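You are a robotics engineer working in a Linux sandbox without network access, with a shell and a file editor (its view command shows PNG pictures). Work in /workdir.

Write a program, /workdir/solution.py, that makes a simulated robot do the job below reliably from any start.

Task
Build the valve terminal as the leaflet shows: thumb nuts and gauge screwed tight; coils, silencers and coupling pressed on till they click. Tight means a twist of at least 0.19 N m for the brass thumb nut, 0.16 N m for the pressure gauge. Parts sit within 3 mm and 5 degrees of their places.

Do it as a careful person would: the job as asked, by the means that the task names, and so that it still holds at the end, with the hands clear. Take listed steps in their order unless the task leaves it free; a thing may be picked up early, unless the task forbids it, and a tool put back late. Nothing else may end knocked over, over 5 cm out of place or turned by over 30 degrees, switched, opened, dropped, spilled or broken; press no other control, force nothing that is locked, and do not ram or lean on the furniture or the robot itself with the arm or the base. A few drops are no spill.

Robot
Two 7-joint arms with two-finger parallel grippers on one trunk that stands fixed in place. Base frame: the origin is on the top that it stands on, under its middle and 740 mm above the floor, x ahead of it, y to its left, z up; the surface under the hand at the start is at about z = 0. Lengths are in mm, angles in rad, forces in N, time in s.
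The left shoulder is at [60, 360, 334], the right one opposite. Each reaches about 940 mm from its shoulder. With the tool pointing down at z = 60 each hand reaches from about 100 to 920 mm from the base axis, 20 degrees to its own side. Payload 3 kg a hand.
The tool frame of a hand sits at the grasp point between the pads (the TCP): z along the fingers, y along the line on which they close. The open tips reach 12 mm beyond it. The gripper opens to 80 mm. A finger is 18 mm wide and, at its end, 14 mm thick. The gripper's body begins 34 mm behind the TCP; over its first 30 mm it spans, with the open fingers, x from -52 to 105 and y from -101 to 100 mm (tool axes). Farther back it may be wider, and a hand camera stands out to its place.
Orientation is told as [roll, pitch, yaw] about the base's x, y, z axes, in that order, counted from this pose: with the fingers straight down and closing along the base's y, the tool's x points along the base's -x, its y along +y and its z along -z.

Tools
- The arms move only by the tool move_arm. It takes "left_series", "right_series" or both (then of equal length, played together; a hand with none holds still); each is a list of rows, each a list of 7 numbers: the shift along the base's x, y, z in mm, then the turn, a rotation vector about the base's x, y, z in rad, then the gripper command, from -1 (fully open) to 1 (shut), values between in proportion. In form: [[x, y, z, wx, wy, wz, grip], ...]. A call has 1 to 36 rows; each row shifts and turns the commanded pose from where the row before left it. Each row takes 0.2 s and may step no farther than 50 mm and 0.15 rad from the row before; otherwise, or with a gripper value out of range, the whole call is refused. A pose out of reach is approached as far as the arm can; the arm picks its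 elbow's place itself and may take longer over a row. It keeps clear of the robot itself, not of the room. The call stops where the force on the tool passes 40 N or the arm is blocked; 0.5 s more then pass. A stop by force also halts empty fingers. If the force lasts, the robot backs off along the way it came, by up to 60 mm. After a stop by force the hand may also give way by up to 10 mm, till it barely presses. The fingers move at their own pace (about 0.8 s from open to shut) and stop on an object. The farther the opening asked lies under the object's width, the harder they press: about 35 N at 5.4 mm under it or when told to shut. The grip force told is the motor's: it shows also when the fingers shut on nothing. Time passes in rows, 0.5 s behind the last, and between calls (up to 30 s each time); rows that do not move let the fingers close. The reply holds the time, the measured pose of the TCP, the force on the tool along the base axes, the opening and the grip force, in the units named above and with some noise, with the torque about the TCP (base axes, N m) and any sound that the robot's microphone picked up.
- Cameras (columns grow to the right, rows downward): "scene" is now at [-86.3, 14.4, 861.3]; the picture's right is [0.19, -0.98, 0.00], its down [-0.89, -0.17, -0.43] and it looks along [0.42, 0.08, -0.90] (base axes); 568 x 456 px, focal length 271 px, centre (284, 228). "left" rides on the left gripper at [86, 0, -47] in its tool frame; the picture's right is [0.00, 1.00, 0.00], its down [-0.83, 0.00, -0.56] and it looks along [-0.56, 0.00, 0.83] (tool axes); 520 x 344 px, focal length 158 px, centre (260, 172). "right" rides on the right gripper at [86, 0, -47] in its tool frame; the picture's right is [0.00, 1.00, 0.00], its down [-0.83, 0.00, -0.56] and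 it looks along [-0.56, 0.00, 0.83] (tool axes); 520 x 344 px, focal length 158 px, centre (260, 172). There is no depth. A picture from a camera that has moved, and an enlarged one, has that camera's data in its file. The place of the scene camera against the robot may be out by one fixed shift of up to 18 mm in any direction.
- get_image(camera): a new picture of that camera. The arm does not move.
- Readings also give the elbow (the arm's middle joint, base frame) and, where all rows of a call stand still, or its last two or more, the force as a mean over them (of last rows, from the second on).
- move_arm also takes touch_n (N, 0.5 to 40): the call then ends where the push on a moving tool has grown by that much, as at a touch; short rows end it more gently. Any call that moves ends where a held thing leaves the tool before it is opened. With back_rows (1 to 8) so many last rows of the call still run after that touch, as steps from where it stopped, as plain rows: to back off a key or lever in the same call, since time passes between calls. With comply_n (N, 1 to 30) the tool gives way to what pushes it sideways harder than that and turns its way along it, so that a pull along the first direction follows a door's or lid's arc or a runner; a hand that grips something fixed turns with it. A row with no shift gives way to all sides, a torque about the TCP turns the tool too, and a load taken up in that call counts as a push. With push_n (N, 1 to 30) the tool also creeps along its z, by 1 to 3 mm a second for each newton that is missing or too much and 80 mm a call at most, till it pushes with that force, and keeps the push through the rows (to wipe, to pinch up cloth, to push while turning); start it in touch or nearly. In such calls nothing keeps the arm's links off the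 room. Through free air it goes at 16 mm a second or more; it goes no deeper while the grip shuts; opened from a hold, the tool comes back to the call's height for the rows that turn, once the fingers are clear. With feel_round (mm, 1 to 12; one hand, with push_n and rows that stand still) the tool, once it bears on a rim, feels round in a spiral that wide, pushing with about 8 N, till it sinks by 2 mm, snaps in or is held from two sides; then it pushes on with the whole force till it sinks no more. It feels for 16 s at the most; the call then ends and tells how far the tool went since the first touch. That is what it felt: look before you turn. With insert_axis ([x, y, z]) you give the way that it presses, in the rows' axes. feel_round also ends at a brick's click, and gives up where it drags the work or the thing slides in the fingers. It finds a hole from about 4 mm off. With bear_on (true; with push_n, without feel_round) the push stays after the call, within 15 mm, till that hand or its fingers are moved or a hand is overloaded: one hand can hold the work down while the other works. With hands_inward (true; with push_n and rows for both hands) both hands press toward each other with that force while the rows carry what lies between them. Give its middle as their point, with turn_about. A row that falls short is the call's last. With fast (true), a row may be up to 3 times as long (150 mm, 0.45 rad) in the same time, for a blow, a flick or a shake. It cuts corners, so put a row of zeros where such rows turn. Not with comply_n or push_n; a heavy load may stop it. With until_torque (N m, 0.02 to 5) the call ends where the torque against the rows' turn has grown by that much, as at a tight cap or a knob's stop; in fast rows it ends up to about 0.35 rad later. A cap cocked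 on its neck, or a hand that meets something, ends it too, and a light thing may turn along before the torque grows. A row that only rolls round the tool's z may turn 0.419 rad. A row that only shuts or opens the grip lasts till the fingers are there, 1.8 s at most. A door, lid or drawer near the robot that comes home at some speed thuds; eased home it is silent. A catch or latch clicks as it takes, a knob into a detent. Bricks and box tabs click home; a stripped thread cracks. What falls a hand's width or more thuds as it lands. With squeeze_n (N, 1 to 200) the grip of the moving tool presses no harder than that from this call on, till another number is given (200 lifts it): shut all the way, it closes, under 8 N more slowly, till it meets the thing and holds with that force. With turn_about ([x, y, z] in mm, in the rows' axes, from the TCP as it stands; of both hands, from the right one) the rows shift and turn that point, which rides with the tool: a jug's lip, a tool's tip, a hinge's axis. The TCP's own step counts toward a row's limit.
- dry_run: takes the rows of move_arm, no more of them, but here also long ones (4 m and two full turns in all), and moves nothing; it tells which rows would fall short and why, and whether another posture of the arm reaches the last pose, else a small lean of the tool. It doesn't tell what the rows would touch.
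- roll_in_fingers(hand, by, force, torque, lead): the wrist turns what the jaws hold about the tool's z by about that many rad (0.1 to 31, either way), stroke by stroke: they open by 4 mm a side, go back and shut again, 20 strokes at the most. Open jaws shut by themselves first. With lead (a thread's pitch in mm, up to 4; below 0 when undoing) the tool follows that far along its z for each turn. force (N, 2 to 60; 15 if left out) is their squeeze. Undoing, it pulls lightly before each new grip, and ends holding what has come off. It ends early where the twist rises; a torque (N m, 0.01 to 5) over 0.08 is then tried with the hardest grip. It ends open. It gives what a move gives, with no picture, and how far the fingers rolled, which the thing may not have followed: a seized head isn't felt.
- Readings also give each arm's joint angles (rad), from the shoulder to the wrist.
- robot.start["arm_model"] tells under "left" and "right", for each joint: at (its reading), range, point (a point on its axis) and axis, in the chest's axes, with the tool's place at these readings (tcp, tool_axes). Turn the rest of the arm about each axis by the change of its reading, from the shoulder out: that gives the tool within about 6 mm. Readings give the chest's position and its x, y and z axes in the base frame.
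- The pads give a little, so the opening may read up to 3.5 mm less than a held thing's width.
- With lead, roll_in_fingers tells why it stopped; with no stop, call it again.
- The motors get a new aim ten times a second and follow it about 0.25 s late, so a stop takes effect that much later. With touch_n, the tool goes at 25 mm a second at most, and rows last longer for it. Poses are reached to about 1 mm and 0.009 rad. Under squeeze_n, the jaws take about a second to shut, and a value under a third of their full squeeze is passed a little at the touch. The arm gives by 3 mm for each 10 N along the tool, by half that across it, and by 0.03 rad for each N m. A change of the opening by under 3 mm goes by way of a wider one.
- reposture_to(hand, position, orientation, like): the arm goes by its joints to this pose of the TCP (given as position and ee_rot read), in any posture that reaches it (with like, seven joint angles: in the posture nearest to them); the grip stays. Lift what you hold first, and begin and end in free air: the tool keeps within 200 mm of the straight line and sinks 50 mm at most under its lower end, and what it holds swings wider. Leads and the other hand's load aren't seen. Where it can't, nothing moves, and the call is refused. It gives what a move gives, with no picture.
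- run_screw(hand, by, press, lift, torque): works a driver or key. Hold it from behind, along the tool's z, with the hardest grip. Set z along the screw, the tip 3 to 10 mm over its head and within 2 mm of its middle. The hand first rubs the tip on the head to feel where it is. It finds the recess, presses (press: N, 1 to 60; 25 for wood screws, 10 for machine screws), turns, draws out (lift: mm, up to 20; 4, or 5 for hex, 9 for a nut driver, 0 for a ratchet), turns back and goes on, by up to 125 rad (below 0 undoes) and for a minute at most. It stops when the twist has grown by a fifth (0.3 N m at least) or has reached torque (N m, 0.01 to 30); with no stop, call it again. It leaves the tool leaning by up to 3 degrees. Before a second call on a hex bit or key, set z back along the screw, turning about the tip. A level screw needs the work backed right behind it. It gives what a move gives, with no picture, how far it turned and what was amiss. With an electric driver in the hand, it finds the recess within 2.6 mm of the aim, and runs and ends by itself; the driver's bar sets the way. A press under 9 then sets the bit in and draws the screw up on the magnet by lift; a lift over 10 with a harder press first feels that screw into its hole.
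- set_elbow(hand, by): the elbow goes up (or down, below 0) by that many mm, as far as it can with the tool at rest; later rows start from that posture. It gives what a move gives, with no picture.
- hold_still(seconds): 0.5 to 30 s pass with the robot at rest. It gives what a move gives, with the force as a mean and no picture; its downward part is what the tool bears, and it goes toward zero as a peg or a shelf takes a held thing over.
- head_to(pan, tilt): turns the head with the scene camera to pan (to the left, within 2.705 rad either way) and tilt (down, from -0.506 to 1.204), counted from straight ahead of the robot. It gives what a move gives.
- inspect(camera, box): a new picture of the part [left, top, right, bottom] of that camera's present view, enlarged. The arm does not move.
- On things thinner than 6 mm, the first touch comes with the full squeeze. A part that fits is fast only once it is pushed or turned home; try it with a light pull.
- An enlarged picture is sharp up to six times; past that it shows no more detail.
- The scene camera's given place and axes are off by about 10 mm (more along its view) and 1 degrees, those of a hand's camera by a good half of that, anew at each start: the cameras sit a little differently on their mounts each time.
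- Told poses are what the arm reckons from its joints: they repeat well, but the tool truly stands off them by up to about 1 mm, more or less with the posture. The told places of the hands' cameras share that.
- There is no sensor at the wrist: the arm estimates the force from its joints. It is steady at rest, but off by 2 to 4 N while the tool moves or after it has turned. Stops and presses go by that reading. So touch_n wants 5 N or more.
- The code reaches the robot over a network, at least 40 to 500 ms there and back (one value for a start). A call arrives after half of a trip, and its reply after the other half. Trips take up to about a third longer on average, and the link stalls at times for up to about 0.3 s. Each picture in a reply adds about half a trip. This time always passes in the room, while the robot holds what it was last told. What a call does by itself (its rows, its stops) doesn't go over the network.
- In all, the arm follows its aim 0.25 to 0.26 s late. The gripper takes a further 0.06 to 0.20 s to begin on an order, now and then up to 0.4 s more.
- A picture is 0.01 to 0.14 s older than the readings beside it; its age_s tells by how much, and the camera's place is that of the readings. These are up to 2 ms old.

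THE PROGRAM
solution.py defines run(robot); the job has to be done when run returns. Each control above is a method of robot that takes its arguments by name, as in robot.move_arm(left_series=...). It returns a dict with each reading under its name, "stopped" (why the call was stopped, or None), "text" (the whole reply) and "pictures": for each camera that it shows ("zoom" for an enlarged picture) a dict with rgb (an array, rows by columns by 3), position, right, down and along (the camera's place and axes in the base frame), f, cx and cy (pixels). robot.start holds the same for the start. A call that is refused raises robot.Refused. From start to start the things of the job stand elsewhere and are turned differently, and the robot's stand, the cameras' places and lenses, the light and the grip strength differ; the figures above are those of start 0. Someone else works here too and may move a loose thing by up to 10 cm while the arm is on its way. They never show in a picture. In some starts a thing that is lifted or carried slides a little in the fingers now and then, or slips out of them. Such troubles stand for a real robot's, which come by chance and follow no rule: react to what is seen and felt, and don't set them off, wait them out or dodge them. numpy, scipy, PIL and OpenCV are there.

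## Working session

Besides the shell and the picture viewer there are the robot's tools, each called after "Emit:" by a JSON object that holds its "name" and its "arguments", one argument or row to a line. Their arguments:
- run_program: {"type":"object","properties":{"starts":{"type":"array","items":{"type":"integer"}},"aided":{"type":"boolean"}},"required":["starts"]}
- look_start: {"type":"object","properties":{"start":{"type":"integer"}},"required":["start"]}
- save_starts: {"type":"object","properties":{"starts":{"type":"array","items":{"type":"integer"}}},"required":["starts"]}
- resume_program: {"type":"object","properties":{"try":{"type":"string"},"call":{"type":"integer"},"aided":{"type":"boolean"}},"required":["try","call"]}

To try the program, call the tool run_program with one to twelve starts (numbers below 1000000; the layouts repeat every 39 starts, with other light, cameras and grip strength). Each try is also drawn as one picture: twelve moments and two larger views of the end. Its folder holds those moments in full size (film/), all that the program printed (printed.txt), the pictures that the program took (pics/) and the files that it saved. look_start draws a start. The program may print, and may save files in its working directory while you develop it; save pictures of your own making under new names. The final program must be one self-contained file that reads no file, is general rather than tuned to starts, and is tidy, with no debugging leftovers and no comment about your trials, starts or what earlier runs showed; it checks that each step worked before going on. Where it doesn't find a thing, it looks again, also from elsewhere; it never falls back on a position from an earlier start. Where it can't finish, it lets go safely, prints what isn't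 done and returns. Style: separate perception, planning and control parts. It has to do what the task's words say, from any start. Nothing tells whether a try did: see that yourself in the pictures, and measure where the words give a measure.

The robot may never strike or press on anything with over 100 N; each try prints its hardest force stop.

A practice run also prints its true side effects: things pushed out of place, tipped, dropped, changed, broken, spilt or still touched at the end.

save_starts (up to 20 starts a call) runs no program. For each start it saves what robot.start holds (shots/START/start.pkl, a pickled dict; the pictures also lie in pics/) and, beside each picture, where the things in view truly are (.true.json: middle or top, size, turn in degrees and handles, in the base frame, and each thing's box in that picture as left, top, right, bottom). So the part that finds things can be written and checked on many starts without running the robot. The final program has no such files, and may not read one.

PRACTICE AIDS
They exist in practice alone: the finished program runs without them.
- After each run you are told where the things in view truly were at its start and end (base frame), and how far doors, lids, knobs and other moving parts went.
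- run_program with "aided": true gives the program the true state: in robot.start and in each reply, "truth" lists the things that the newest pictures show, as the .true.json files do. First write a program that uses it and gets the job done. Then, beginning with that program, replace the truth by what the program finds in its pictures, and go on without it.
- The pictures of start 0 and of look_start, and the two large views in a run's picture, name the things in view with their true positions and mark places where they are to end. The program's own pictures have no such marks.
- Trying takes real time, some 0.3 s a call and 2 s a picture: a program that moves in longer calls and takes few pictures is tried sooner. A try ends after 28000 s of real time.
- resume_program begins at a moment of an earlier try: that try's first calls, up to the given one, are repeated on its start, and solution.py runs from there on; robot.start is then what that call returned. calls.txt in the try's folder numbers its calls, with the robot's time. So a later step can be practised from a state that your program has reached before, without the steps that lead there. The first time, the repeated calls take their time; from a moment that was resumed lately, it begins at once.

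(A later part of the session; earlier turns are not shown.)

```bash
cd /workdir && ls -la . src dev runs && cat src/a_geometry.py
```

```text
.:
total 44
drwxr-xr-x  8 agent agent 4096 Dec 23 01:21 .
drwxr-xr-x 22 root  root  4096 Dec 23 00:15 ..
drwxr-xr-x  2 agent agent 4096 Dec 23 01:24 dev
drwxr-xr-x  2 agent agent 4096 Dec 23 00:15 pics
drwxr-xr-x 17 agent agent 4096 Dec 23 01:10 runs
drwxr-xr-x 22 agent agent 4096 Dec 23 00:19 shots
-rw-r--r--  1 agent agent 5395 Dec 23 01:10 solution.py
drwxr-xr-x  2 agent agent 4096 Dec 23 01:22 src
drwxr-xr-x  3 agent agent 4096 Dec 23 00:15 start0

dev:
total 13904
drwxr-xr-x 2 agent agent    4096 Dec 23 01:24 .
drwxr-xr-x 8 agent agent    4096 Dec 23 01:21 ..
-rw-r--r-- 1 agent agent     232 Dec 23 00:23 cal0r.npy
-rw-r--r-- 1 agent agent    1920 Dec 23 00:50 kin0.py
-rw-r--r-- 1 agent agent 2153931 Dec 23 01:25 m.png
-rw-r--r-- 1 agent agent 2135916 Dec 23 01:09 m2.png
-rw-r--r-- 1 agent agent     798 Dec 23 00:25 mont.py
-rw-r--r-- 1 agent agent   32101 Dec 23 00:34 o.txt
-rw-r--r-- 1 agent agent     902 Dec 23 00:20 ov.py
-rw-r--r-- 1 agent agent 2879583 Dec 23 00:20 ov0.png
-rw-r--r-- 1 agent agent 2978013 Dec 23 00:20 ov12.png
-rw-r--r-- 1 agent agent 1018376 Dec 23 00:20 ov18.png
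-rw-r--r-- 1 agent agent 2915388 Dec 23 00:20 ov6.png
-rw-r--r-- 1 agent agent     806 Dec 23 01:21 p1.py
-rw-r--r-- 1 agent agent    1535 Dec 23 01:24 p2.py
-rw-r--r-- 1 agent agent     334 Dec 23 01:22 p3.py
-rw-r--r-- 1 agent agent     768 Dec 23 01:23 p4.py
-rw-r--r-- 1 agent agent     833 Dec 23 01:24 p5.py
-rw-r--r-- 1 agent agent     340 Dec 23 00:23 t1.py
-rw-r--r-- 1 agent agent     517 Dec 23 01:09 t10.py
-rw-r--r-- 1 agent agent     663 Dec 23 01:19 t11.py
-rw-r--r-- 1 agent agent     532 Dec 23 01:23 t12.py
-rw-r--r-- 1 agent agent    1966 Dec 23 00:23 t2.py
-rw-r--r-- 1 agent agent     720 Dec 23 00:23 t3.py
-rw-r--r-- 1 agent agent     235 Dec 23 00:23 t4.py
-rw-r--r-- 1 agent agent    6099 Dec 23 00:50 t5.py
-rw-r--r-- 1 agent agent     301 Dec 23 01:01 t6.py
-rw-r--r-- 1 agent agent    1055 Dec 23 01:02 t7.py
-rw-r--r-- 1 agent agent    1913 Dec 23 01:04 t8.py
-rw-r--r-- 1 agent agent    2482 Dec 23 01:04 t9.py
-rw-r--r-- 1 agent agent    2935 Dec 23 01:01 u.py
-rw-r--r-- 1 agent agent    1175 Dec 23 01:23 v.py
-rw-r--r-- 1 agent agent    3764 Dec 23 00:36 xlib.py

runs:
total 68
drwxr-xr-x 17 agent agent 4096 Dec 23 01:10 .
drwxr-xr-x  8 agent agent 4096 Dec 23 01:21 ..
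drwxr-xr-x  3 agent agent 4096 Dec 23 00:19 002_start1
drwxr-xr-x  4 agent agent 4096 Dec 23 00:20 003_start0
drwxr-xr-x  4 agent agent 4096 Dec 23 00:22 004_start0
drwxr-xr-x  4 agent agent 4096 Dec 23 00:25 005_start1
drwxr-xr-x  4 agent agent 4096 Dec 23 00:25 005_start11
drwxr-xr-x  4 agent agent 4096 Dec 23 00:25 005_start8
drwxr-xr-x  4 agent agent 4096 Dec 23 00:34 006_start3
drwxr-xr-x  4 agent agent 4096 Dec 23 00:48 007_start3
drwxr-xr-x  4 agent agent 4096 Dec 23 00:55 008_start3
drwxr-xr-x  4 agent agent 4096 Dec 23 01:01 009_start0
drwxr-xr-x  4 agent agent 4096 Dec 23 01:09 010_start0
drwxr-xr-x  4 agent agent 4096 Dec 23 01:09 010_start14
drwxr-xr-x  4 agent agent 4096 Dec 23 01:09 010_start3
drwxr-xr-x  4 agent agent 4096 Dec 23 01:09 010_start9
drwxr-xr-x  4 agent agent 4096 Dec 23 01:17 011_start14

src:
total 68
drwxr-xr-x 2 agent agent  4096 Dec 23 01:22 .
drwxr-xr-x 8 agent agent  4096 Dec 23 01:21 ..
-rw-r--r-- 1 agent agent  6596 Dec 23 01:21 a_geometry.py
-rw-r--r-- 1 agent agent  7986 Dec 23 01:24 b_things.py
-rw-r--r-- 1 agent agent 21240 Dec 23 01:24 c_perception.py
-rw-r--r-- 1 agent agent 16710 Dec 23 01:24 d_planning.py
"""Builds the valve terminal as its leaflet shows.

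The file goes from geometry and the models of the things, through perception, planning and control, to the job.
Lengths are in mm and angles in rad. A pose is a 4 x 4 matrix, in the robot's base frame unless told otherwise.
"""
import itertools
from collections import namedtuple

import cv2
import numpy as np
from numpy.linalg import inv, norm
from scipy.optimize import least_squares
from scipy.spatial.transform import Rotation

# ======================================================================================================================
# Geometry
# ======================================================================================================================

PI = np.pi
CORNERS = np.array(list(itertools.product((-1.0, 1.0), repeat=3)))
PALE, DARK, YELLOW, GREEN, RED, BLUE, ANY = range(7)

# A box, or a cylinder along z, given by its middle and half sizes.
Solid = namedtuple("Solid", "round middle half colour")


def box(xs, ys, zs, colour=PALE):
    spans = np.array([xs, ys, zs], float)
    return Solid(False, spans.mean(1), np.ptp(spans, axis=1) / 2, colour)


def cylinder(radius, zs, colour=PALE, at=(0, 0)):
    return Solid(True, np.array([*at, np.mean(zs)]), np.array([radius, radius, np.ptp(zs) / 2]), colour)


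def bevelled(radius, zs, colour, bevel, at=(0, 0)):
    """The two solids of a cylinder whose upper rim is bevelled."""
    return [cylinder(radius, (zs[0], zs[1] - bevel), colour, at), cylinder(radius - bevel, zs, colour, at)]


def disc(radius, z, colour, at=(0, 0)):
    return cylinder(radius, (z - 0.03, z + 0.03), colour, at)


def pose(position=(0, 0, 0), turn=(0, 0, 0)):
    matrix = np.eye(4)
    matrix[:3, :3] = cv2.Rodrigues(np.array(turn, float))[0]
    matrix[:3, 3] = position
    return matrix


def spin(angle):
    return pose(turn=(0, 0, angle))


def moved(frame, shift=(0, 0, 0), turn=(0, 0, 0), about=None):
    """The frame turned about a point (by default its own origin) and shifted, both in the outer axes."""
    about = frame[:3, 3] if about is None else np.asarray(about, float)
    return pose(about + shift, turn) @ pose(-about) @ frame


def raised(frame, height):
    return moved(frame, (0, 0, height))


def carried(frame, points):
    return np.asarray(points, float) @ frame[:3, :3].T + frame[:3, 3]


def difference(start, end):
    """The shift and the rotation vector that lead from one pose to another."""
    return end[:3, 3] - start[:3, 3], Rotation.from_matrix(end[:3, :3] @ start[:3, :3].T).as_rotvec()


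def between(start, end, step=45.0, swing=0.14):
    """Evenly spaced poses from start (left out) to end."""
    shift, turn = difference(start, end)
    count = int(np.ceil(max(norm(shift) / step, norm(turn) / swing, 1e-6)))
    return [moved(start, shift * k / count, turn * k / count) for k in range(1, count + 1)]


def wrapped(angle):
    return (angle + PI) % (2 * PI) - PI


def bearing(vector):
    return np.arctan2(vector[1], vector[0])


def level(angle):
    return np.array([np.cos(angle), np.sin(angle), 0.0])


def unit(vectors):
    return vectors / np.maximum(norm(vectors, axis=-1, keepdims=True), 1e-9)


def angle_between(a, b):
    return np.arccos(np.clip(np.dot(a, b), -1, 1))


def ramp(values, low, high):
    return np.clip((values - low) / (high - low), 0, 1)


def cast(solids, eye, targets):
    """Casts rays from the eye through the targets: how far each gets (1 = its target) and which solid it meets."""
    rays = np.ascontiguousarray((targets - eye).T) + 1e-9
    inverse, flat = 1 / rays, rays[0] ** 2 + rays[1] ** 2
    reach, met = np.full(len(targets), np.inf), np.full(len(targets), -1)
    for index, solid in enumerate(solids):
        offset = solid.middle - eye
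        middles = offset[:, None] * inverse
        halves = solid.half[:, None] * np.abs(inverse)
        if solid.round:
            middles[:2] = (offset[0] * rays[0] + offset[1] * rays[1]) / flat
            room = middles[0] ** 2 - (offset[:2] @ offset[:2] - solid.half[0] ** 2) / flat
            halves[:2] = np.sign(room) * np.sqrt(np.abs(room))
        enter = (middles - halves).max(0)
        hit = (enter < (middles + halves).min(0)) & (enter < reach) & (enter > 0)
        reach[hit], met[hit] = enter[hit], index
    return reach, met


def gaps(solids, points):
    """The distance of each point from the nearest of the solids; below zero inside of one."""
    points = np.ascontiguousarray(points.T)
    least = np.full(points.shape[1], np.inf)
    for solid in solids:
        offset = np.abs(points - solid.middle[:, None])
        if solid.round:
            offset = np.stack([np.hypot(offset[0], offset[1]), offset[2]])
        offset -= solid.half[-len(offset):, None]
        least = np.minimum(least, norm(np.maximum(offset, 0), axis=0) + np.minimum(offset.max(0), 0))
    return least


def surface(solid, spacing):
    """Points spread over the surface of a solid."""
    axes = [np.linspace(-1, 1, 2 * int(np.ceil(half / spacing)) + 1) for half in solid.half]
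    points = np.stack(np.meshgrid(*axes), -1).reshape(-1, 3)
    points = points[np.abs(points).max(1) == 1]
    if solid.round:
        points[:, :2] = unit(points[:, :2]) * np.abs(points[:, :2]).max(1, keepdims=True)
    return solid.middle + points * solid.half


def outline(solid, eye):
    """Points along the edges and the contour of a solid as the eye sees it, and the way that the lines run there."""
    points, ways = [], []

    def line(start, axis):
        count = int(min(solid.half[axis], 24))
        way = np.tile(np.eye(3)[axis], (count, 1))
        points.append(start + way * solid.half[axis] * np.linspace(-1, 1, count + 2)[1:-1, None])
        ways.append(way)

    sides = [(-half, half) if half > 0.1 else (0,) for half in solid.half]
    if solid.round:
        radius, toward = solid.half[0], eye - solid.middle
        angles = np.linspace(0, 2 * PI, int(max(14, PI * radius)), endpoint=False)
        ring = np.stack([np.cos(angles), np.sin(angles), 0 * angles], 1)
        for z in sides[2]:
            points.append(radius * ring + (0, 0, z))
            ways.append(np.cross((0, 0, 1), ring))
        if norm(toward[:2]) > radius:
            for sign in (-1, 1):
                line(radius * level(bearing(toward) + sign * np.arccos(radius / norm(toward[:2]))), 2)
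    else:
        for axis in range(3):
            for start in itertools.product(*[(0,) if k == axis else sides[k] for k in range(3)]):
                line(np.array(start), axis)
    return solid.middle + np.vstack(points), np.vstack(ways)
```

```bash
cd /workdir && cat src/b_things.py && cat src/c_perception.py
```

```text
# ======================================================================================================================
# The things of the job
# ======================================================================================================================

class Kind:
    """A sort of thing. Its origin is the middle of its underside, and its length lies along x.

    period: the least turn about z after which it looks the same; 0 if it is round.
    rests:  the ways in which it can lie on a level surface, as rotation vectors; the first is the usual one.
    """

    def __init__(self, name, solids, period, rests=((0, 0, 0),), spacing=5.0):
        self.name, self.solids, self.period = name, solids, period
        self.colours = np.array([solid.colour for solid in solids] + [ANY])
        self.points = np.vstack([surface(solid, spacing) for solid in solids if solid.half.min() > 0.1])
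        low, high = self.points.min(0), self.points.max(0)
        self.middle, self.size = (low + high) / 2, high - low
        self.corners = self.middle + CORNERS * self.size / 2
        turns = [pose(turn=turn) for turn in rests]
        self.rests = [raised(turn, -carried(turn, self.points)[:, 2].min()) for turn in turns]


class Part(Kind):
    """A sort of part, and how it is handled.

    widths:   its width between the pads, for each of its axes along which they may close.
    zone:     the stretch of its height on which the pads hold.
    holds:    heights of the grasp point for a grasp from straight above, the best first.
    entry:    how far above its seat it meets the pins, studs or port that it goes on.
    fixing:   "lay", "click" or "screw".
    two_ways: whether it is the same upside down.
    """

    def __init__(self, name, solids, period, rests, widths, zone, holds, entry, fixing="lay", two_ways=False):
        super().__init__(name, solids, period, ((0, 0, 0), *rests))
        self.widths, self.zone, self.holds = widths, zone, holds
        self.entry, self.fixing, self.two_ways = entry, fixing, two_ways


class Thing:
    """A thing of some kind at some pose; match tells how well it agreed with a picture, from 0 to 1."""

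    def __init__(self, kind, frame, match=1.0):
        self.kind, self.pose, self.match = kind, frame, match
        self.middle = carried(frame, kind.middle)

    def points(self):
        return carried(self.pose, self.kind.points)

    def tilt(self):
        return angle_between(self.pose[:3, 2], (0, 0, 1))


LYING, ON_LEFT, ON_RIGHT, UPSIDE_DOWN = (0, PI / 2, 0), (PI / 2, 0, 0), (-PI / 2, 0, 0), (0, PI, 0)

PLATE = Part("seal plate",
             [box((-28, 28), (-12, 12), (0, 4), GREEN)]
             + [disc(radius, 4, ANY, (x, 0)) for x, radius in ((-17, 4), (-8, 2.5), (0, 2.5), (8, 2.5), (17, 4))],
             PI, (), widths={0: 56, 1: 24}, zone=(0, 4), holds=(10.5, 12.8), entry=12, two_ways=True)
VALVE = Part("solenoid valve",
             [box((-28, 28), (-12, 12), (0, 28)), box((-28.03, -27.97), (-9, 9), (5, 23), DARK)]
             + [box((-23, 23), (y - 0.03, y + 0.03), (5, 23), BLUE) for y in (-12, 12)]
             + [box((-13.6, 13.6), (y - 0.06, y + 0.06), (8.5, 19.5), ANY) for y in (-12, 12)]
             + bevelled(4, (28, 50.5), YELLOW, 1, (14, 0)),
             2 * PI, (ON_LEFT, ON_RIGHT), widths={0: 56, 1: 24}, zone=(0, 28), holds=(22, 30), entry=8)
BLOCK = Part("blanking block",
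             [box((-28, 28), (-12, 12), (0, 28), RED)] + [disc(4, 0, ANY, (x, 0)) for x in (-17, 17)],
             PI, (ON_LEFT, UPSIDE_DOWN), widths={0: 56, 1: 24}, zone=(0, 28), holds=(22, 30), entry=8)
BAR = Part("clamp bar",
           [box((-120, 120), (-8, 8), (0, 8), BLUE)] + [disc(4, 8, ANY, (x, 0)) for x in (-108, 108)],
           PI, (), widths={1: 16}, zone=(0, 8), holds=(13.3,), entry=20, two_ways=True)
NUT = Part("thumb nut",
           [cylinder(7, (0, 5), YELLOW), *bevelled(12.1, (5, 15), YELLOW, 0.5), disc(3.2, 15, ANY), disc(3.2, 0, ANY)],
           0, (UPSIDE_DOWN, LYING), widths={1: 24.5}, zone=(5, 15), holds=(15.5,), entry=12, fixing="screw")
COIL = Part("valve coil",
            bevelled(12.3, (0, 22), DARK, 0.8) + bevelled(8, (22, 26.3), YELLOW, 0.7),
            0, (LYING, UPSIDE_DOWN), widths={1: 24.6}, zone=(0, 22), holds=(18, 23), entry=22.5, fixing="click")
GAUGE = Part("pressure gauge",
             [cylinder(4.7, (0, 18), YELLOW), *bevelled(18, (18, 33), DARK, 1), disc(16, 33, PALE)],
             0, ((0, 0.93, 0), LYING, UPSIDE_DOWN), widths={1: 36}, zone=(18, 33), holds=(36,), entry=6,
             fixing="screw")
COUPLING = Part("hose coupling",
                [cylinder(4.7, (0, 12)), cylinder(8.5, (12, 28), DARK), cylinder(7, (28, 31.5), BLUE),
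                 cylinder(8.5, (31.5, 34), BLUE), disc(4, 34, ANY)],
                0, (LYING, UPSIDE_DOWN), widths={1: 17}, zone=(12, 34), holds=(28, 33), entry=12, fixing="click")
SILENCER = Part("silencer",
                [cylinder(4.7, (0, 12), DARK), cylinder(9, (12, 17), DARK), *bevelled(8, (17, 45), PALE, 1)],
                0, (LYING,), widths={1: 16}, zone=(21, 45), holds=(41,), entry=12, fixing="click")
PARTS = (PLATE, VALVE, BLOCK, BAR, NUT, COIL, GAUGE, COUPLING, SILENCER)

STATIONS, STUDS, PORTS, MANIFOLD_TOP, RAIL_TOP = (66, 22, -22, -66), (108, -108), (90, 30, -30, -90), 28, 10
MANIFOLD = Kind("manifold",
                [box((-92, 36), (-124, 124), (0, 28))]
                + [box((x - 9, x + 9), (-140, 140), (0, 5)) for x in (-78, 20)]
                + [cylinder(3, (28, 40), at=(x, y)) for x in (-17, 17) for y in STATIONS]
                + [cylinder(3, (28, 80), at=(-16, y)) for y in STUDS]
                + [disc(3, 28, DARK, (x, y)) for x in (-8, 0, 8) for y in STATIONS]
                + [disc(6, 28, ANY, (-68, y)) for y in PORTS], 2 * PI, spacing=7)

# Things that are not part of the terminal: they are told from the parts and kept clear of.
HOLDER = Kind("holder", [box((-100, 100), (-18, 18), (0, 15), DARK)], PI, spacing=7)
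CAP = Kind("cylinder cap", [cylinder(20, (0, 14), BLUE), disc(5, 14, ANY)], 0)
CLUTTER = Kind("unknown thing", [cylinder(9, (0, 25), ANY)], 0)
LEAFLET = Kind("leaflet",
               [box((0, 297), (-212, 212), (-25, 0), ANY), box((50, 59.5), (-154.5, -51.5), (-0.03, 0.03), BLUE)]
               + [box(xs, ys, (-0.03, 0.03), RED) for xs, ys in (((59.5, 78.5), (-121.5, -108.5)),
                                                                 ((66, 73), (79, 89)), ((51, 60), (83, 95)))]
               + [disc(6.7, 0, YELLOW, (54.5, y)) for y in (-45, -161)]
               + [disc(4.6, 0, YELLOW, at) for at in ((60, 55), (81.5, 141), (70.5, -68), (70.5, -91), (70.5, -138.5))],
               2 * PI, ((0, -1.082, 0),), spacing=14)

# The leaflet's steps in their order: each part and its seat in the manifold's frame.
Step = namedtuple("Step", "part seat")
STEPS = ([Step(PLATE, pose((0, y, 28))) for y in STATIONS]
         + [Step(part, pose((0, y, 32))) for part, y in zip((VALVE, VALVE, BLOCK, VALVE), STATIONS)]
         + [Step(BAR, pose((-16, 0, 60), (0, 0, PI / 2)))]
         + [Step(NUT, pose((-16, y, 68))) for y in STUDS]
         + [Step(COIL, pose((14, STATIONS[k], 60))) for k in (0, 1, 3)]
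         + [Step(GAUGE, pose((-68, PORTS[2], 22))), Step(COUPLING, pose((-68, PORTS[1], 16)))]
         + [Step(SILENCER, pose((-68, PORTS[k], 16))) for k in (0, 3)])
TIGHT = {NUT: 0.19, GAUGE: 0.16}
THREAD_PITCH = 1.0

# The gripper in its tool frame.
TIP = 12.0
HAND_BODY = [box((-23, 23), (-101, 101), (-100, -34)), box((-52, 0), (-16, 16), (-100, -45)),
             box((0, 105), (-17, 17), (-90, -62)), box((68, 98), (-17, 17), (-70, -43)),
             cylinder(48, (-260, -100))]


def fingers(opening):
    inner = opening / 2
    return [box((-width, width), (side * inner, side * (inner + thickness)), zs)
            for side in (-1, 1) for width, thickness, zs in ((9, 14, (-8, TIP)), (10, 20, (-20, -8)),
                                                             (11, 27, (-36, -20)))]


# ======================================================================================================================
# Perception
# ======================================================================================================================

def colour_shares(colours):
    """How much each colour (1 = the table's grey) is pale, dark, yellow, green, red and blue, along a new first axis."""
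    hsv = cv2.cvtColor(colours.reshape(-1, 1, 3).astype(np.float32), cv2.COLOR_RGB2HSV)
    hue, saturation, value = hsv.reshape(-1, 3).T
    vivid = ramp(saturation, 0.25, 0.42) * ramp(saturation * value, 0.07, 0.15)
    dark = (1 - vivid) * (1 - ramp(value, 0.38, 0.6))
    hues = [vivid * ((hue - low) % 360 < width) for low, width in ((22, 58), (80, 100), (290, 92), (180, 110))]
    return np.stack([1 - vivid - dark, dark, *hues]).reshape(6, *colours.shape[:-1])


def camera_pose(picture):
    """Where a picture says that it was taken from: x to its right, y down, z along the view."""
    frame = pose(picture["position"])
    axes = np.array([picture["right"], picture["down"], picture["along"]], float).T
    frame[:3, :3] = Rotation.from_matrix(axes).as_matrix()
    return frame


class View:
    """A picture with its camera. Screens, (solids, pose) each, are the parts of the robot that stand in the way."""

    def __init__(self, picture, correction, screens):
        self.told = camera_pose(picture)
        self.pose = self.told @ correction
        self.focal, self.centre = picture["f"], np.array([picture["cx"], picture["cy"]]) - 0.5
        rgb = cv2.GaussianBlur(np.asarray(picture["rgb"], np.float32), (0, 0), 0.6)
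        coarse = rgb[2::4, 2::4]
        pixels = np.indices(coarse.shape[:2])[::-1].reshape(2, -1).T * 4 + 2
        targets = carried(self.pose, np.c_[pixels - self.centre, np.full(len(pixels), self.focal)])
        free = np.ones(len(pixels), bool)
        for solids, frame in screens:
            free &= cast(solids, carried(inv(frame), self.pose[:3, 3]), carried(inv(frame), targets))[1] < 0
        free = cv2.erode(free.reshape(coarse.shape[:2]).astype(np.uint8), np.ones((3, 3), np.uint8))
        grey = (free > 0) & (coarse.min(2) > 0.72 * coarse.max(2)) & (coarse.min(2) > 45)
        table = np.median(coarse[grey], axis=0) if grey.sum() > 50 else np.full(3, 150, np.float32)
        self.layers = np.dstack([rgb / table, cv2.resize(free, rgb.shape[1::-1], interpolation=cv2.INTER_NEAREST)])

    def sample(self, points):
        """The colours at a grid of points in the room, and whether the picture shows each."""
        local = carried(inv(self.pose), points)
        pixels = self.centre + self.focal * local[..., :2] / np.maximum(local[..., 2:], 1e-3)
        values = cv2.remap(self.layers, np.clip(pixels, -9, 9999).astype(np.float32), None, cv2.INTER_LINEAR)
        return values[..., :3], values[..., 3] > 0.99


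# Edges of a model that were looked for in a picture: the points (in the model's frame), the normals of the planes
# through the eye in which the picture has them, their weights (0 where none was found), and a pixel's size there.
Edges = namedtuple("Edges", "points normals weights grain")


def expected_edges(kind, eye, grain):
    """The points of a model at which the eye should see a change of colour, the way along and the way across the
    edge at each, and the colours on both sides."""
    lines = [outline(solid, eye) for solid in kind.solids]
    points, ways = (np.vstack(column) for column in zip(*lines))
    on_box = np.concatenate([np.full(len(line[0]), not solid.round) for solid, line in zip(kind.solids, lines)])
    across = unit(np.cross(points - eye, ways))
    offsets = np.array([-2 * grain, -0.08, 0, 0.08, 2 * grain])
    reach, met = cast(kind.solids, eye, (points + offsets[:, None, None] * across).reshape(-1, 3))
    reach, met = reach.reshape(5, -1), met.reshape(5, -1)
    colours = kind.colours[met]
    keep = ((1 - reach[2]) * norm(points - eye, axis=1) < 0.4) & (colours[0] == colours[1]) & (colours[3] == colours[4])
    keep &= (colours[1] != colours[3]) | on_box
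    return points[keep], ways[keep], across[keep], colours[1, keep], colours[3, keep]


def find_edges(view, kind, frame, reach):
    """Looks for the edges of a model within some reach of where its pose puts them."""
    eye = carried(inv(frame), view.pose[:3, 3])
    grain = max(carried(inv(view.pose) @ frame, kind.middle)[2], 40) / view.focal
    points, ways, across, before, behind = expected_edges(kind, eye, grain)
    step = max(0.7 * grain, reach / 14)
    count = int(max(reach / step, 3)) + 5
    offsets = np.arange(-count, count + 1) * step
    lines = points[:, None] + offsets[:, None] * across[:, None]
    samples = [view.sample(carried(frame, lines + aside * ways[:, None])) for aside in (-0.4, 0, 0.4)]
    colours, shown = np.mean([sample[0] for sample in samples], 0), samples[1][1]

    def likeness(wanted, other):
        shares = np.concatenate([colour_shares(colours), np.ones((1, *shown.shape))])
        rows = np.arange(len(points))
        unlike = np.where(((wanted == ANY) & (other != PALE))[:, None], 1 - 0.6 * shares[other, rows], 1)
        return shares[wanted, rows] * unlike * shown

    slope = norm(colours[:, 5:-1] + colours[:, 4:-2] - colours[:, 2:-4] - colours[:, 1:-5], axis=2) / 2
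    left, middle, right = slope[:, :-2], slope[:, 1:-1], slope[:, 2:]
    contrast = middle / (colours[:, 4:-4].max(2) + 0.2)
    fitting = likeness(before, behind)[:, 1:-7] * likeness(behind, before)[:, 7:-1]
    merit = fitting * np.sqrt(np.minimum(contrast, 1)) * (1 - 0.5 * np.abs(offsets[4:-4]) / offsets[-5])
    merit *= (middle >= left) & (middle > right) & (contrast > 0.07) & (fitting > 0.15)
    best = (np.arange(len(points)), merit.argmax(1))
    peak = (left[best] - right[best]) / np.minimum(2 * (left[best] - 2 * middle[best] + right[best]), -1e-6)
    found = points + (offsets[4:-4][best[1]] + np.clip(peak, -0.5, 0.5) * step)[:, None] * across
    faint = (before == behind) | (np.isin(before, (PALE, ANY)) & np.isin(behind, (PALE, ANY)))
    weights = (merit[best] > 0) * np.where(faint, 0.4, 1.0)
    keep = shown[:, count - 3:count + 4].all(1)
    return Edges(points[keep], unit(np.cross(found - eye, ways))[keep] @ frame[:3, :3].T, weights[keep], grain)


def fit_pose(views, thing, leeway, axes=np.eye(3), reach=4.0):
    """Refines the pose of a thing until its edges lie on those of the pictures.

    leeway: how far it may be off, as three shifts and three turns along the given axes.
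    """
    kind, frame, leeway = thing.kind, thing.pose, np.array(leeway, float)
    change = np.zeros(6)
    for search in (reach, reach, reach / 2, 1.2, 0.8):
        edges = [find_edges(view, kind, frame, search) for view in views]
        points, normals, weights = (np.concatenate([each[k] for each in edges]) for k in range(3))
        if np.count_nonzero(weights) < 10:
            return Thing(kind, thing.pose, 0.0)
        eyes = np.concatenate([each.normals @ view.pose[:3, 3] for each, view in zip(edges, views)])
        tolerance = max(0.35, max(each.grain for each in edges))
        for scale in np.geomspace(max(search, tolerance), max(search / 4, 0.6 * tolerance), 5):
            placed = carried(frame, points)
            misses = np.sum(normals * placed, 1) - eyes
            slopes = np.c_[normals @ axes, np.cross(placed - carried(frame, kind.middle), normals) @ axes]
            trust = weights / (1 + (misses / scale) ** 2) ** 2 / tolerance ** 2
            change -= np.linalg.solve(slopes.T * trust @ slopes + np.diag(leeway ** -2),
                                      slopes.T * trust @ misses + change / leeway ** 2)
            frame = moved(thing.pose, axes @ change[:3], axes @ change[3:], thing.middle)
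    return Thing(kind, frame, np.mean((weights > 0) * (1 - ramp(np.abs(misses), tolerance, 2 * tolerance))))


def best_first(scored):
    return sorted(scored, key=lambda each: -each[0])


# A patch of one colour in a Ground: its middle cell, the bearing of its length, its area and all its cells.
Seed = namedtuple("Seed", "colour cell way area cells")


class Ground:
    """Pictures from one place, laid flat on a level plane as a map of colours in which things are recognised."""

    CELL = 1.25
    HALO, RIM = 6, 12  # the layers of merit behind those of the six colours
    NUDGES = np.array(list(itertools.product(range(-3, 4), repeat=2)))

    def __init__(self, views, low, high, height=0.0):
        self.eye, self.low, self.height = views[0].pose[:3, 3], np.array(low[:2], float), height
        self.shape = tuple(np.ceil((np.array(high[:2]) - self.low) / self.CELL).astype(int))
        colours, self.shown = np.ones((*self.shape, 3), np.float32), np.zeros(self.shape, bool)
        rims = np.zeros(self.shape, np.float32)
        points = self.point(np.moveaxis(np.indices(self.shape), 0, -1))
        for view in views:
            tile, shown = view.sample(points)
            bright = np.log(tile.max(2) + 0.2)
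            slope = np.hypot(cv2.Sobel(bright, -1, 1, 0), cv2.Sobel(bright, -1, 0, 1))
            colours[shown], rims[shown] = tile[shown], (slope * ~self.widened(~shown, 3))[shown]
            self.shown |= shown
        self.shares, self.brightness = colour_shares(colours), np.log(colours.max(2) + 0.2)
        self.merit = np.concatenate([1.6 * self.shares - 0.6, -0.8 * self.shares,
                                     [cv2.blur(ramp(rims, 0.1, 0.5), (2, 2)) * 0.6 - 0.2]]) * self.shown
        self.merit[PALE] = 0.7 * (self.shares[PALE] - 1) * self.shown
        self.open = self.shown.copy()

    def point(self, cells):
        cells = np.asarray(cells)
        return np.concatenate([self.low + cells * self.CELL, np.full((*cells.shape[:-1], 1), self.height)], -1)

    def along_sight(self, points, z):
        """Where the lines of sight through the points cross a height."""
        rays = points - self.eye
        return self.eye + rays * (z - self.eye[2]) / np.minimum(rays[..., 2:], -1)

    def widened(self, mask, by):
        size = 2 * round(by / self.CELL) + 1
        return cv2.dilate(mask.astype(np.uint8), cv2.getStructuringElement(cv2.MORPH_ELLIPSE, (size, size))) > 0

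    def render(self, thing):
        """The cells around a thing, the solid that each shows (-1 for none), and the height at which it does."""
        corners = (self.along_sight(carried(thing.pose, thing.kind.corners), self.height)[:, :2] - self.low) / self.CELL
        low = np.clip(corners.min(0) - 4, 0, np.array(self.shape) - 1).astype(int)
        high = np.clip(corners.max(0) + 5, low + 1, self.shape).astype(int)
        cells = np.moveaxis(np.indices(high - low), 0, -1) + low
        back = inv(thing.pose)
        reach, met = cast(thing.kind.solids, carried(back, self.eye), carried(back, self.point(cells).reshape(-1, 3)))
        return cells, met.reshape(high - low), (self.eye[2] + reach * (self.height - self.eye[2])).reshape(high - low)

    def explain(self, thing, margin=2.5):
        """Marks what a known thing covers, so that nothing else is recognised in it."""
        cells, met, _ = self.render(thing)
        rows, columns = cells[self.widened(met >= 0, margin)].T
        self.open[rows, columns] = False
        self.merit[:, rows, columns] = 0

    def score(self, thing, seed=None):
        """Slides a thing to where it covers its own colours best, beginning with its patch of the seed's colour on
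        the seed. Gives the area that it explains there, and the thing."""
        cells, met, heights = self.render(thing)
        colours, body = thing.kind.colours[met], met >= 0
        vivid = (colours != PALE) & (colours != ANY)
        anchor = vivid if seed is None else colours == seed.colour
        if anchor.sum() < 6 or (seed and anchor.sum() > 5 * seed.area):
            return 0.0, Thing(thing.kind, thing.pose, 0.0)
        outside = ~self.widened(body, 1.3)
        masks = [(colour, colours == colour) for colour in set(thing.kind.colours) - {PALE, ANY}]
        masks += [(self.HALO + colour, self.widened(mask, 3.8) & outside) for colour, mask in masks]
        masks += [(PALE, (colours == PALE) & ~self.widened(vivid, 1.3)),
                  (self.RIM, (colours != ANY) & self.widened(~body, 1.3))]
        spots = np.vstack([cells[mask] for _, mask in masks])
        layers = np.concatenate([np.full(mask.sum(), layer) for layer, mask in masks])
        shift = np.round(seed.cell - cells[anchor].mean(0)).astype(int) if seed else np.zeros(2, int)
        for _ in range(25):
            inside = ((spots + shift >= 3) & (spots + shift < np.array(self.shape) - 3)).all(1)
            places = (spots[inside] + shift) @ (self.shape[1], 1)
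            totals = self.merit.take(layers[inside] * self.shown.size + places
                                     + (self.NUDGES @ (self.shape[1], 1))[:, None]).sum(1)
            nudge = self.NUDGES[np.argmax(totals - 0.05 * norm(self.NUDGES, axis=1))]
            shift = shift + nudge
            if np.abs(nudge).max() < 3 or totals.max() < 0:
                break
        visible = self.open.take(places[(layers[inside] > PALE) & (layers[inside] < self.HALO)]).sum()
        nearness = (self.eye[2] - heights[vivid].mean()) / (self.eye[2] - self.height)
        frame = moved(thing.pose, (*(shift * self.CELL * nearness), 0))
        return totals.max(), Thing(thing.kind, frame, totals.max() / (max(visible, 0.5 * vivid.sum()) + 20))

    def polish(self, thing, swing):
        """The best score of a thing over ever finer turns about the vertical."""
        best = self.score(thing)
        while swing * thing.kind.size.max() > 2:
            tries = [moved(best[1].pose, turn=(0, 0, turn), about=best[1].middle) for turn in (-swing, swing)]
            best = best_first([best] + [self.score(Thing(thing.kind, frame)) for frame in tries])[0]
            swing /= 2
        return best

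    def seeds(self, colour):
        """The patches of a colour that nothing explains yet, the largest first. Long thin yellow ones are tape."""
        mask = (self.shares[colour] > 0.5) & self.open
        masks = [~self.widened(~self.widened(mask, 2.5), 2.5)]
        if colour == YELLOW:
            thick = self.widened(~self.widened(~(mask | self.holes(mask)), 6.3), 6.3)
            masks = [thick, mask & ~self.widened(thick, 1.3)]
        seeds = []
        for thin, mask in enumerate(masks):
            count, labels, stats, _ = cv2.connectedComponentsWithStats(mask.astype(np.uint8))
            for label, (left, top, width, height, area) in zip(range(1, count), stats[1:]):
                if area >= 12 and not (thin and max(width, height) * self.CELL > 60):
                    cells = np.argwhere(labels[top:top + height, left:left + width] == label) + (top, left)
                    way = bearing(np.linalg.eigh(np.cov(cells.T))[1][:, 1])
                    seeds.append(Seed(colour, cells.mean(0), way, area, cells))
        return sorted(seeds, key=lambda seed: -seed.area)

    def holes(self, mask):
        _, labels, stats, _ = cv2.connectedComponentsWithStats((~mask).astype(np.uint8), connectivity=4)
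        return stats[labels, cv2.CC_STAT_AREA] * self.CELL ** 2 < 200

    def readings(self, seed, kinds, floors):
        """What a patch may be: for each kind and way of resting, the score and the thing; the best first."""
        readings = []
        for kind in kinds:
            if seed.colour not in kind.colours:
                continue
            heights = (RAIL_TOP, *floors) if kind is PLATE else floors
            for order, (floor, rest) in enumerate(itertools.product(heights, kind.rests)):
                period = kind.period if abs(rest[2, 2]) > 0.99 else 2 * PI
                spot = self.along_sight(self.point(seed.cell), floor + kind.middle[2])
                tries = [self.score(Thing(kind, pose((*spot[:2], floor), (0, 0, seed.way + yaw)) @ rest), seed)
                         for yaw in np.arange(0, max(period - 0.1, 0.1), PI / 6)]
                tries = [self.polish(thing, PI / 12 if period else 0)
                         for _, thing in best_first(tries)[:1 if order else 3] if thing.match > 0.2 * bool(order)]
                readings += [(area * (0.9 if order else 1.0), thing) for area, thing in best_first(tries)[:1]]
        return best_first(readings)

    def recognise(self, kinds, floors=(0,)):
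        """Goes through the coloured patches and gives, for each thing found, its likely readings."""
        found, strange = [], []
        for colour in (GREEN, RED, YELLOW, BLUE, DARK):
            for seed in self.seeds(colour)[:25]:
                if self.open[tuple(seed.cells.T)].mean() < 0.4:
                    continue
                readings = [each for each in self.readings(seed, kinds, floors) if each[1].match > 0.42]
                if readings:
                    found.append([thing for area, thing in readings if area > 0.7 * readings[0][0]])
                    self.explain(readings[0][1])
                else:
                    strange.append(seed)
        for seed in strange:
            if seed.area > 60 and self.open[tuple(seed.cells.T)].mean() > 0.6:
                found.append([Thing(CLUTTER, pose((*self.along_sight(self.point(seed.cell), 10)[:2], 0)), 0.0)])
        return found


def find_manifold(views, low, high, yaws):
    """Finds the manifold by the dark dots of its stations and its ports. None if it does not show."""
    ground = Ground(views, low, high, MANIFOLD_TOP)
    darker = cv2.GaussianBlur(ground.brightness, (0, 0), 5.0) - cv2.GaussianBlur(ground.brightness, (0, 0), 1.6)
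    coloured = cv2.GaussianBlur(ground.shares[YELLOW:].sum(0), (0, 0), 4.0)
    dots, busy = np.clip(darker / 0.15, -1, 1) * ground.shown - 3 * coloured, ramp(np.abs(darker), 0.02, 0.15)
    spots = np.array([solid.middle for solid in MANIFOLD.solids if solid.colour != PALE])
    best = Thing(MANIFOLD, pose(), 0.0)
    for yaw, scale in itertools.product(yaws, (0.97, 1.0, 1.03)):
        total = np.zeros(ground.shape, np.float32)
        for layer, places in ((dots, spots), (-busy, spots + (0, 20, 0))):
            for row, column in carried(spin(yaw), places)[:, :2] * scale / ground.CELL:
                total += np.roll(layer, (-round(row), -round(column)), (0, 1))
        if total.max() / len(spots) > best.match:
            middle = ground.point(np.unravel_index(total.argmax(), ground.shape))
            best = Thing(MANIFOLD, pose((*middle[:2], 0), (0, 0, yaw)), total.max() / len(spots))
    return best if best.match > 0.35 else None


def find_leaflet(ground, manifold):
    """Finds the leaflet behind the manifold by the coloured parts in its pictures. None if it does not show."""
    tries = []
    for seed in ground.seeds(BLUE):
        spot = ground.along_sight(ground.point(seed.cell), 48)
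        if carried(inv(manifold), spot)[0] > 140 and seed.area > 200:
            for yaw in (-0.08, 0, 0.08):
                turn = spin(bearing(manifold[:3, 0]) + yaw)
                frame = pose((*spot[:2], 0)) @ turn @ pose((-25, 100, 0)) @ raised(LEAFLET.rests[0], -11.7)
                tries.append(ground.score(Thing(LEAFLET, frame), seed))
    thing = ground.polish(best_first(tries)[0][1], 0.04)[1] if tries else None
    return thing if thing and thing.match > 0.35 else None


def calibrate(views, sightings, manifold, manifold_leeway):
    """Fits the camera's place on its mount, and the manifold's pose, to the dots in some views of it.

    Gives the correction to the told pose of the camera, the manifold's pose, and the share of the dots' edges that
    then agree with the pictures.
    """
    leeway = np.array([10, 10, 10, 0.015, 0.015, 0.015, manifold_leeway, manifold_leeway, manifold_leeway / 200])
    dots = np.array([solid.middle for solid in MANIFOLD.solids if solid.colour == DARK])

    def unpack(values):
        return pose(values[:3], values[3:6]), moved(manifold, (*values[6:8], 0), (0, 0, values[8]))

    def misses(values, matches):
        correction, frame = unpack(values)
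        return np.concatenate([np.sum(normals * carried(inv(view.told @ correction) @ frame, points), 1) / grain
                               for view, (points, normals, grain) in zip(views, matches)] + [values / leeway / 2])

    def rough_match(view, sighting):
        sights = carried(inv(view.pose) @ sighting, dots)
        return np.tile(dots, (2, 1)), np.vstack([unit(np.cross(sights, way)) for way in np.eye(3)[:2]]), 4.0

    def edge_match(view, frame, reach):
        edges = find_edges(view, MANIFOLD, frame, reach)
        keep = edges.weights == 1
        return edges.points[keep], edges.normals[keep] @ view.pose[:3, :3], edges.grain

    values, matches = np.zeros(9), [rough_match(*each) for each in zip(views, sightings)]
    for reach in (3.0, 2.0, 1.0, 1.0):
        values = least_squares(misses, values, x_scale=leeway, loss="soft_l1", args=(matches,)).x
        correction, frame = unpack(values)
        for view in views:
            view.pose = view.told @ correction
        matches = [edge_match(view, frame, reach) for view in views]
    agreeing = np.sum(np.abs(misses(values, matches)[:-9]) < 0.8)
    return correction, frame, agreeing / (14 * len(dots))
```

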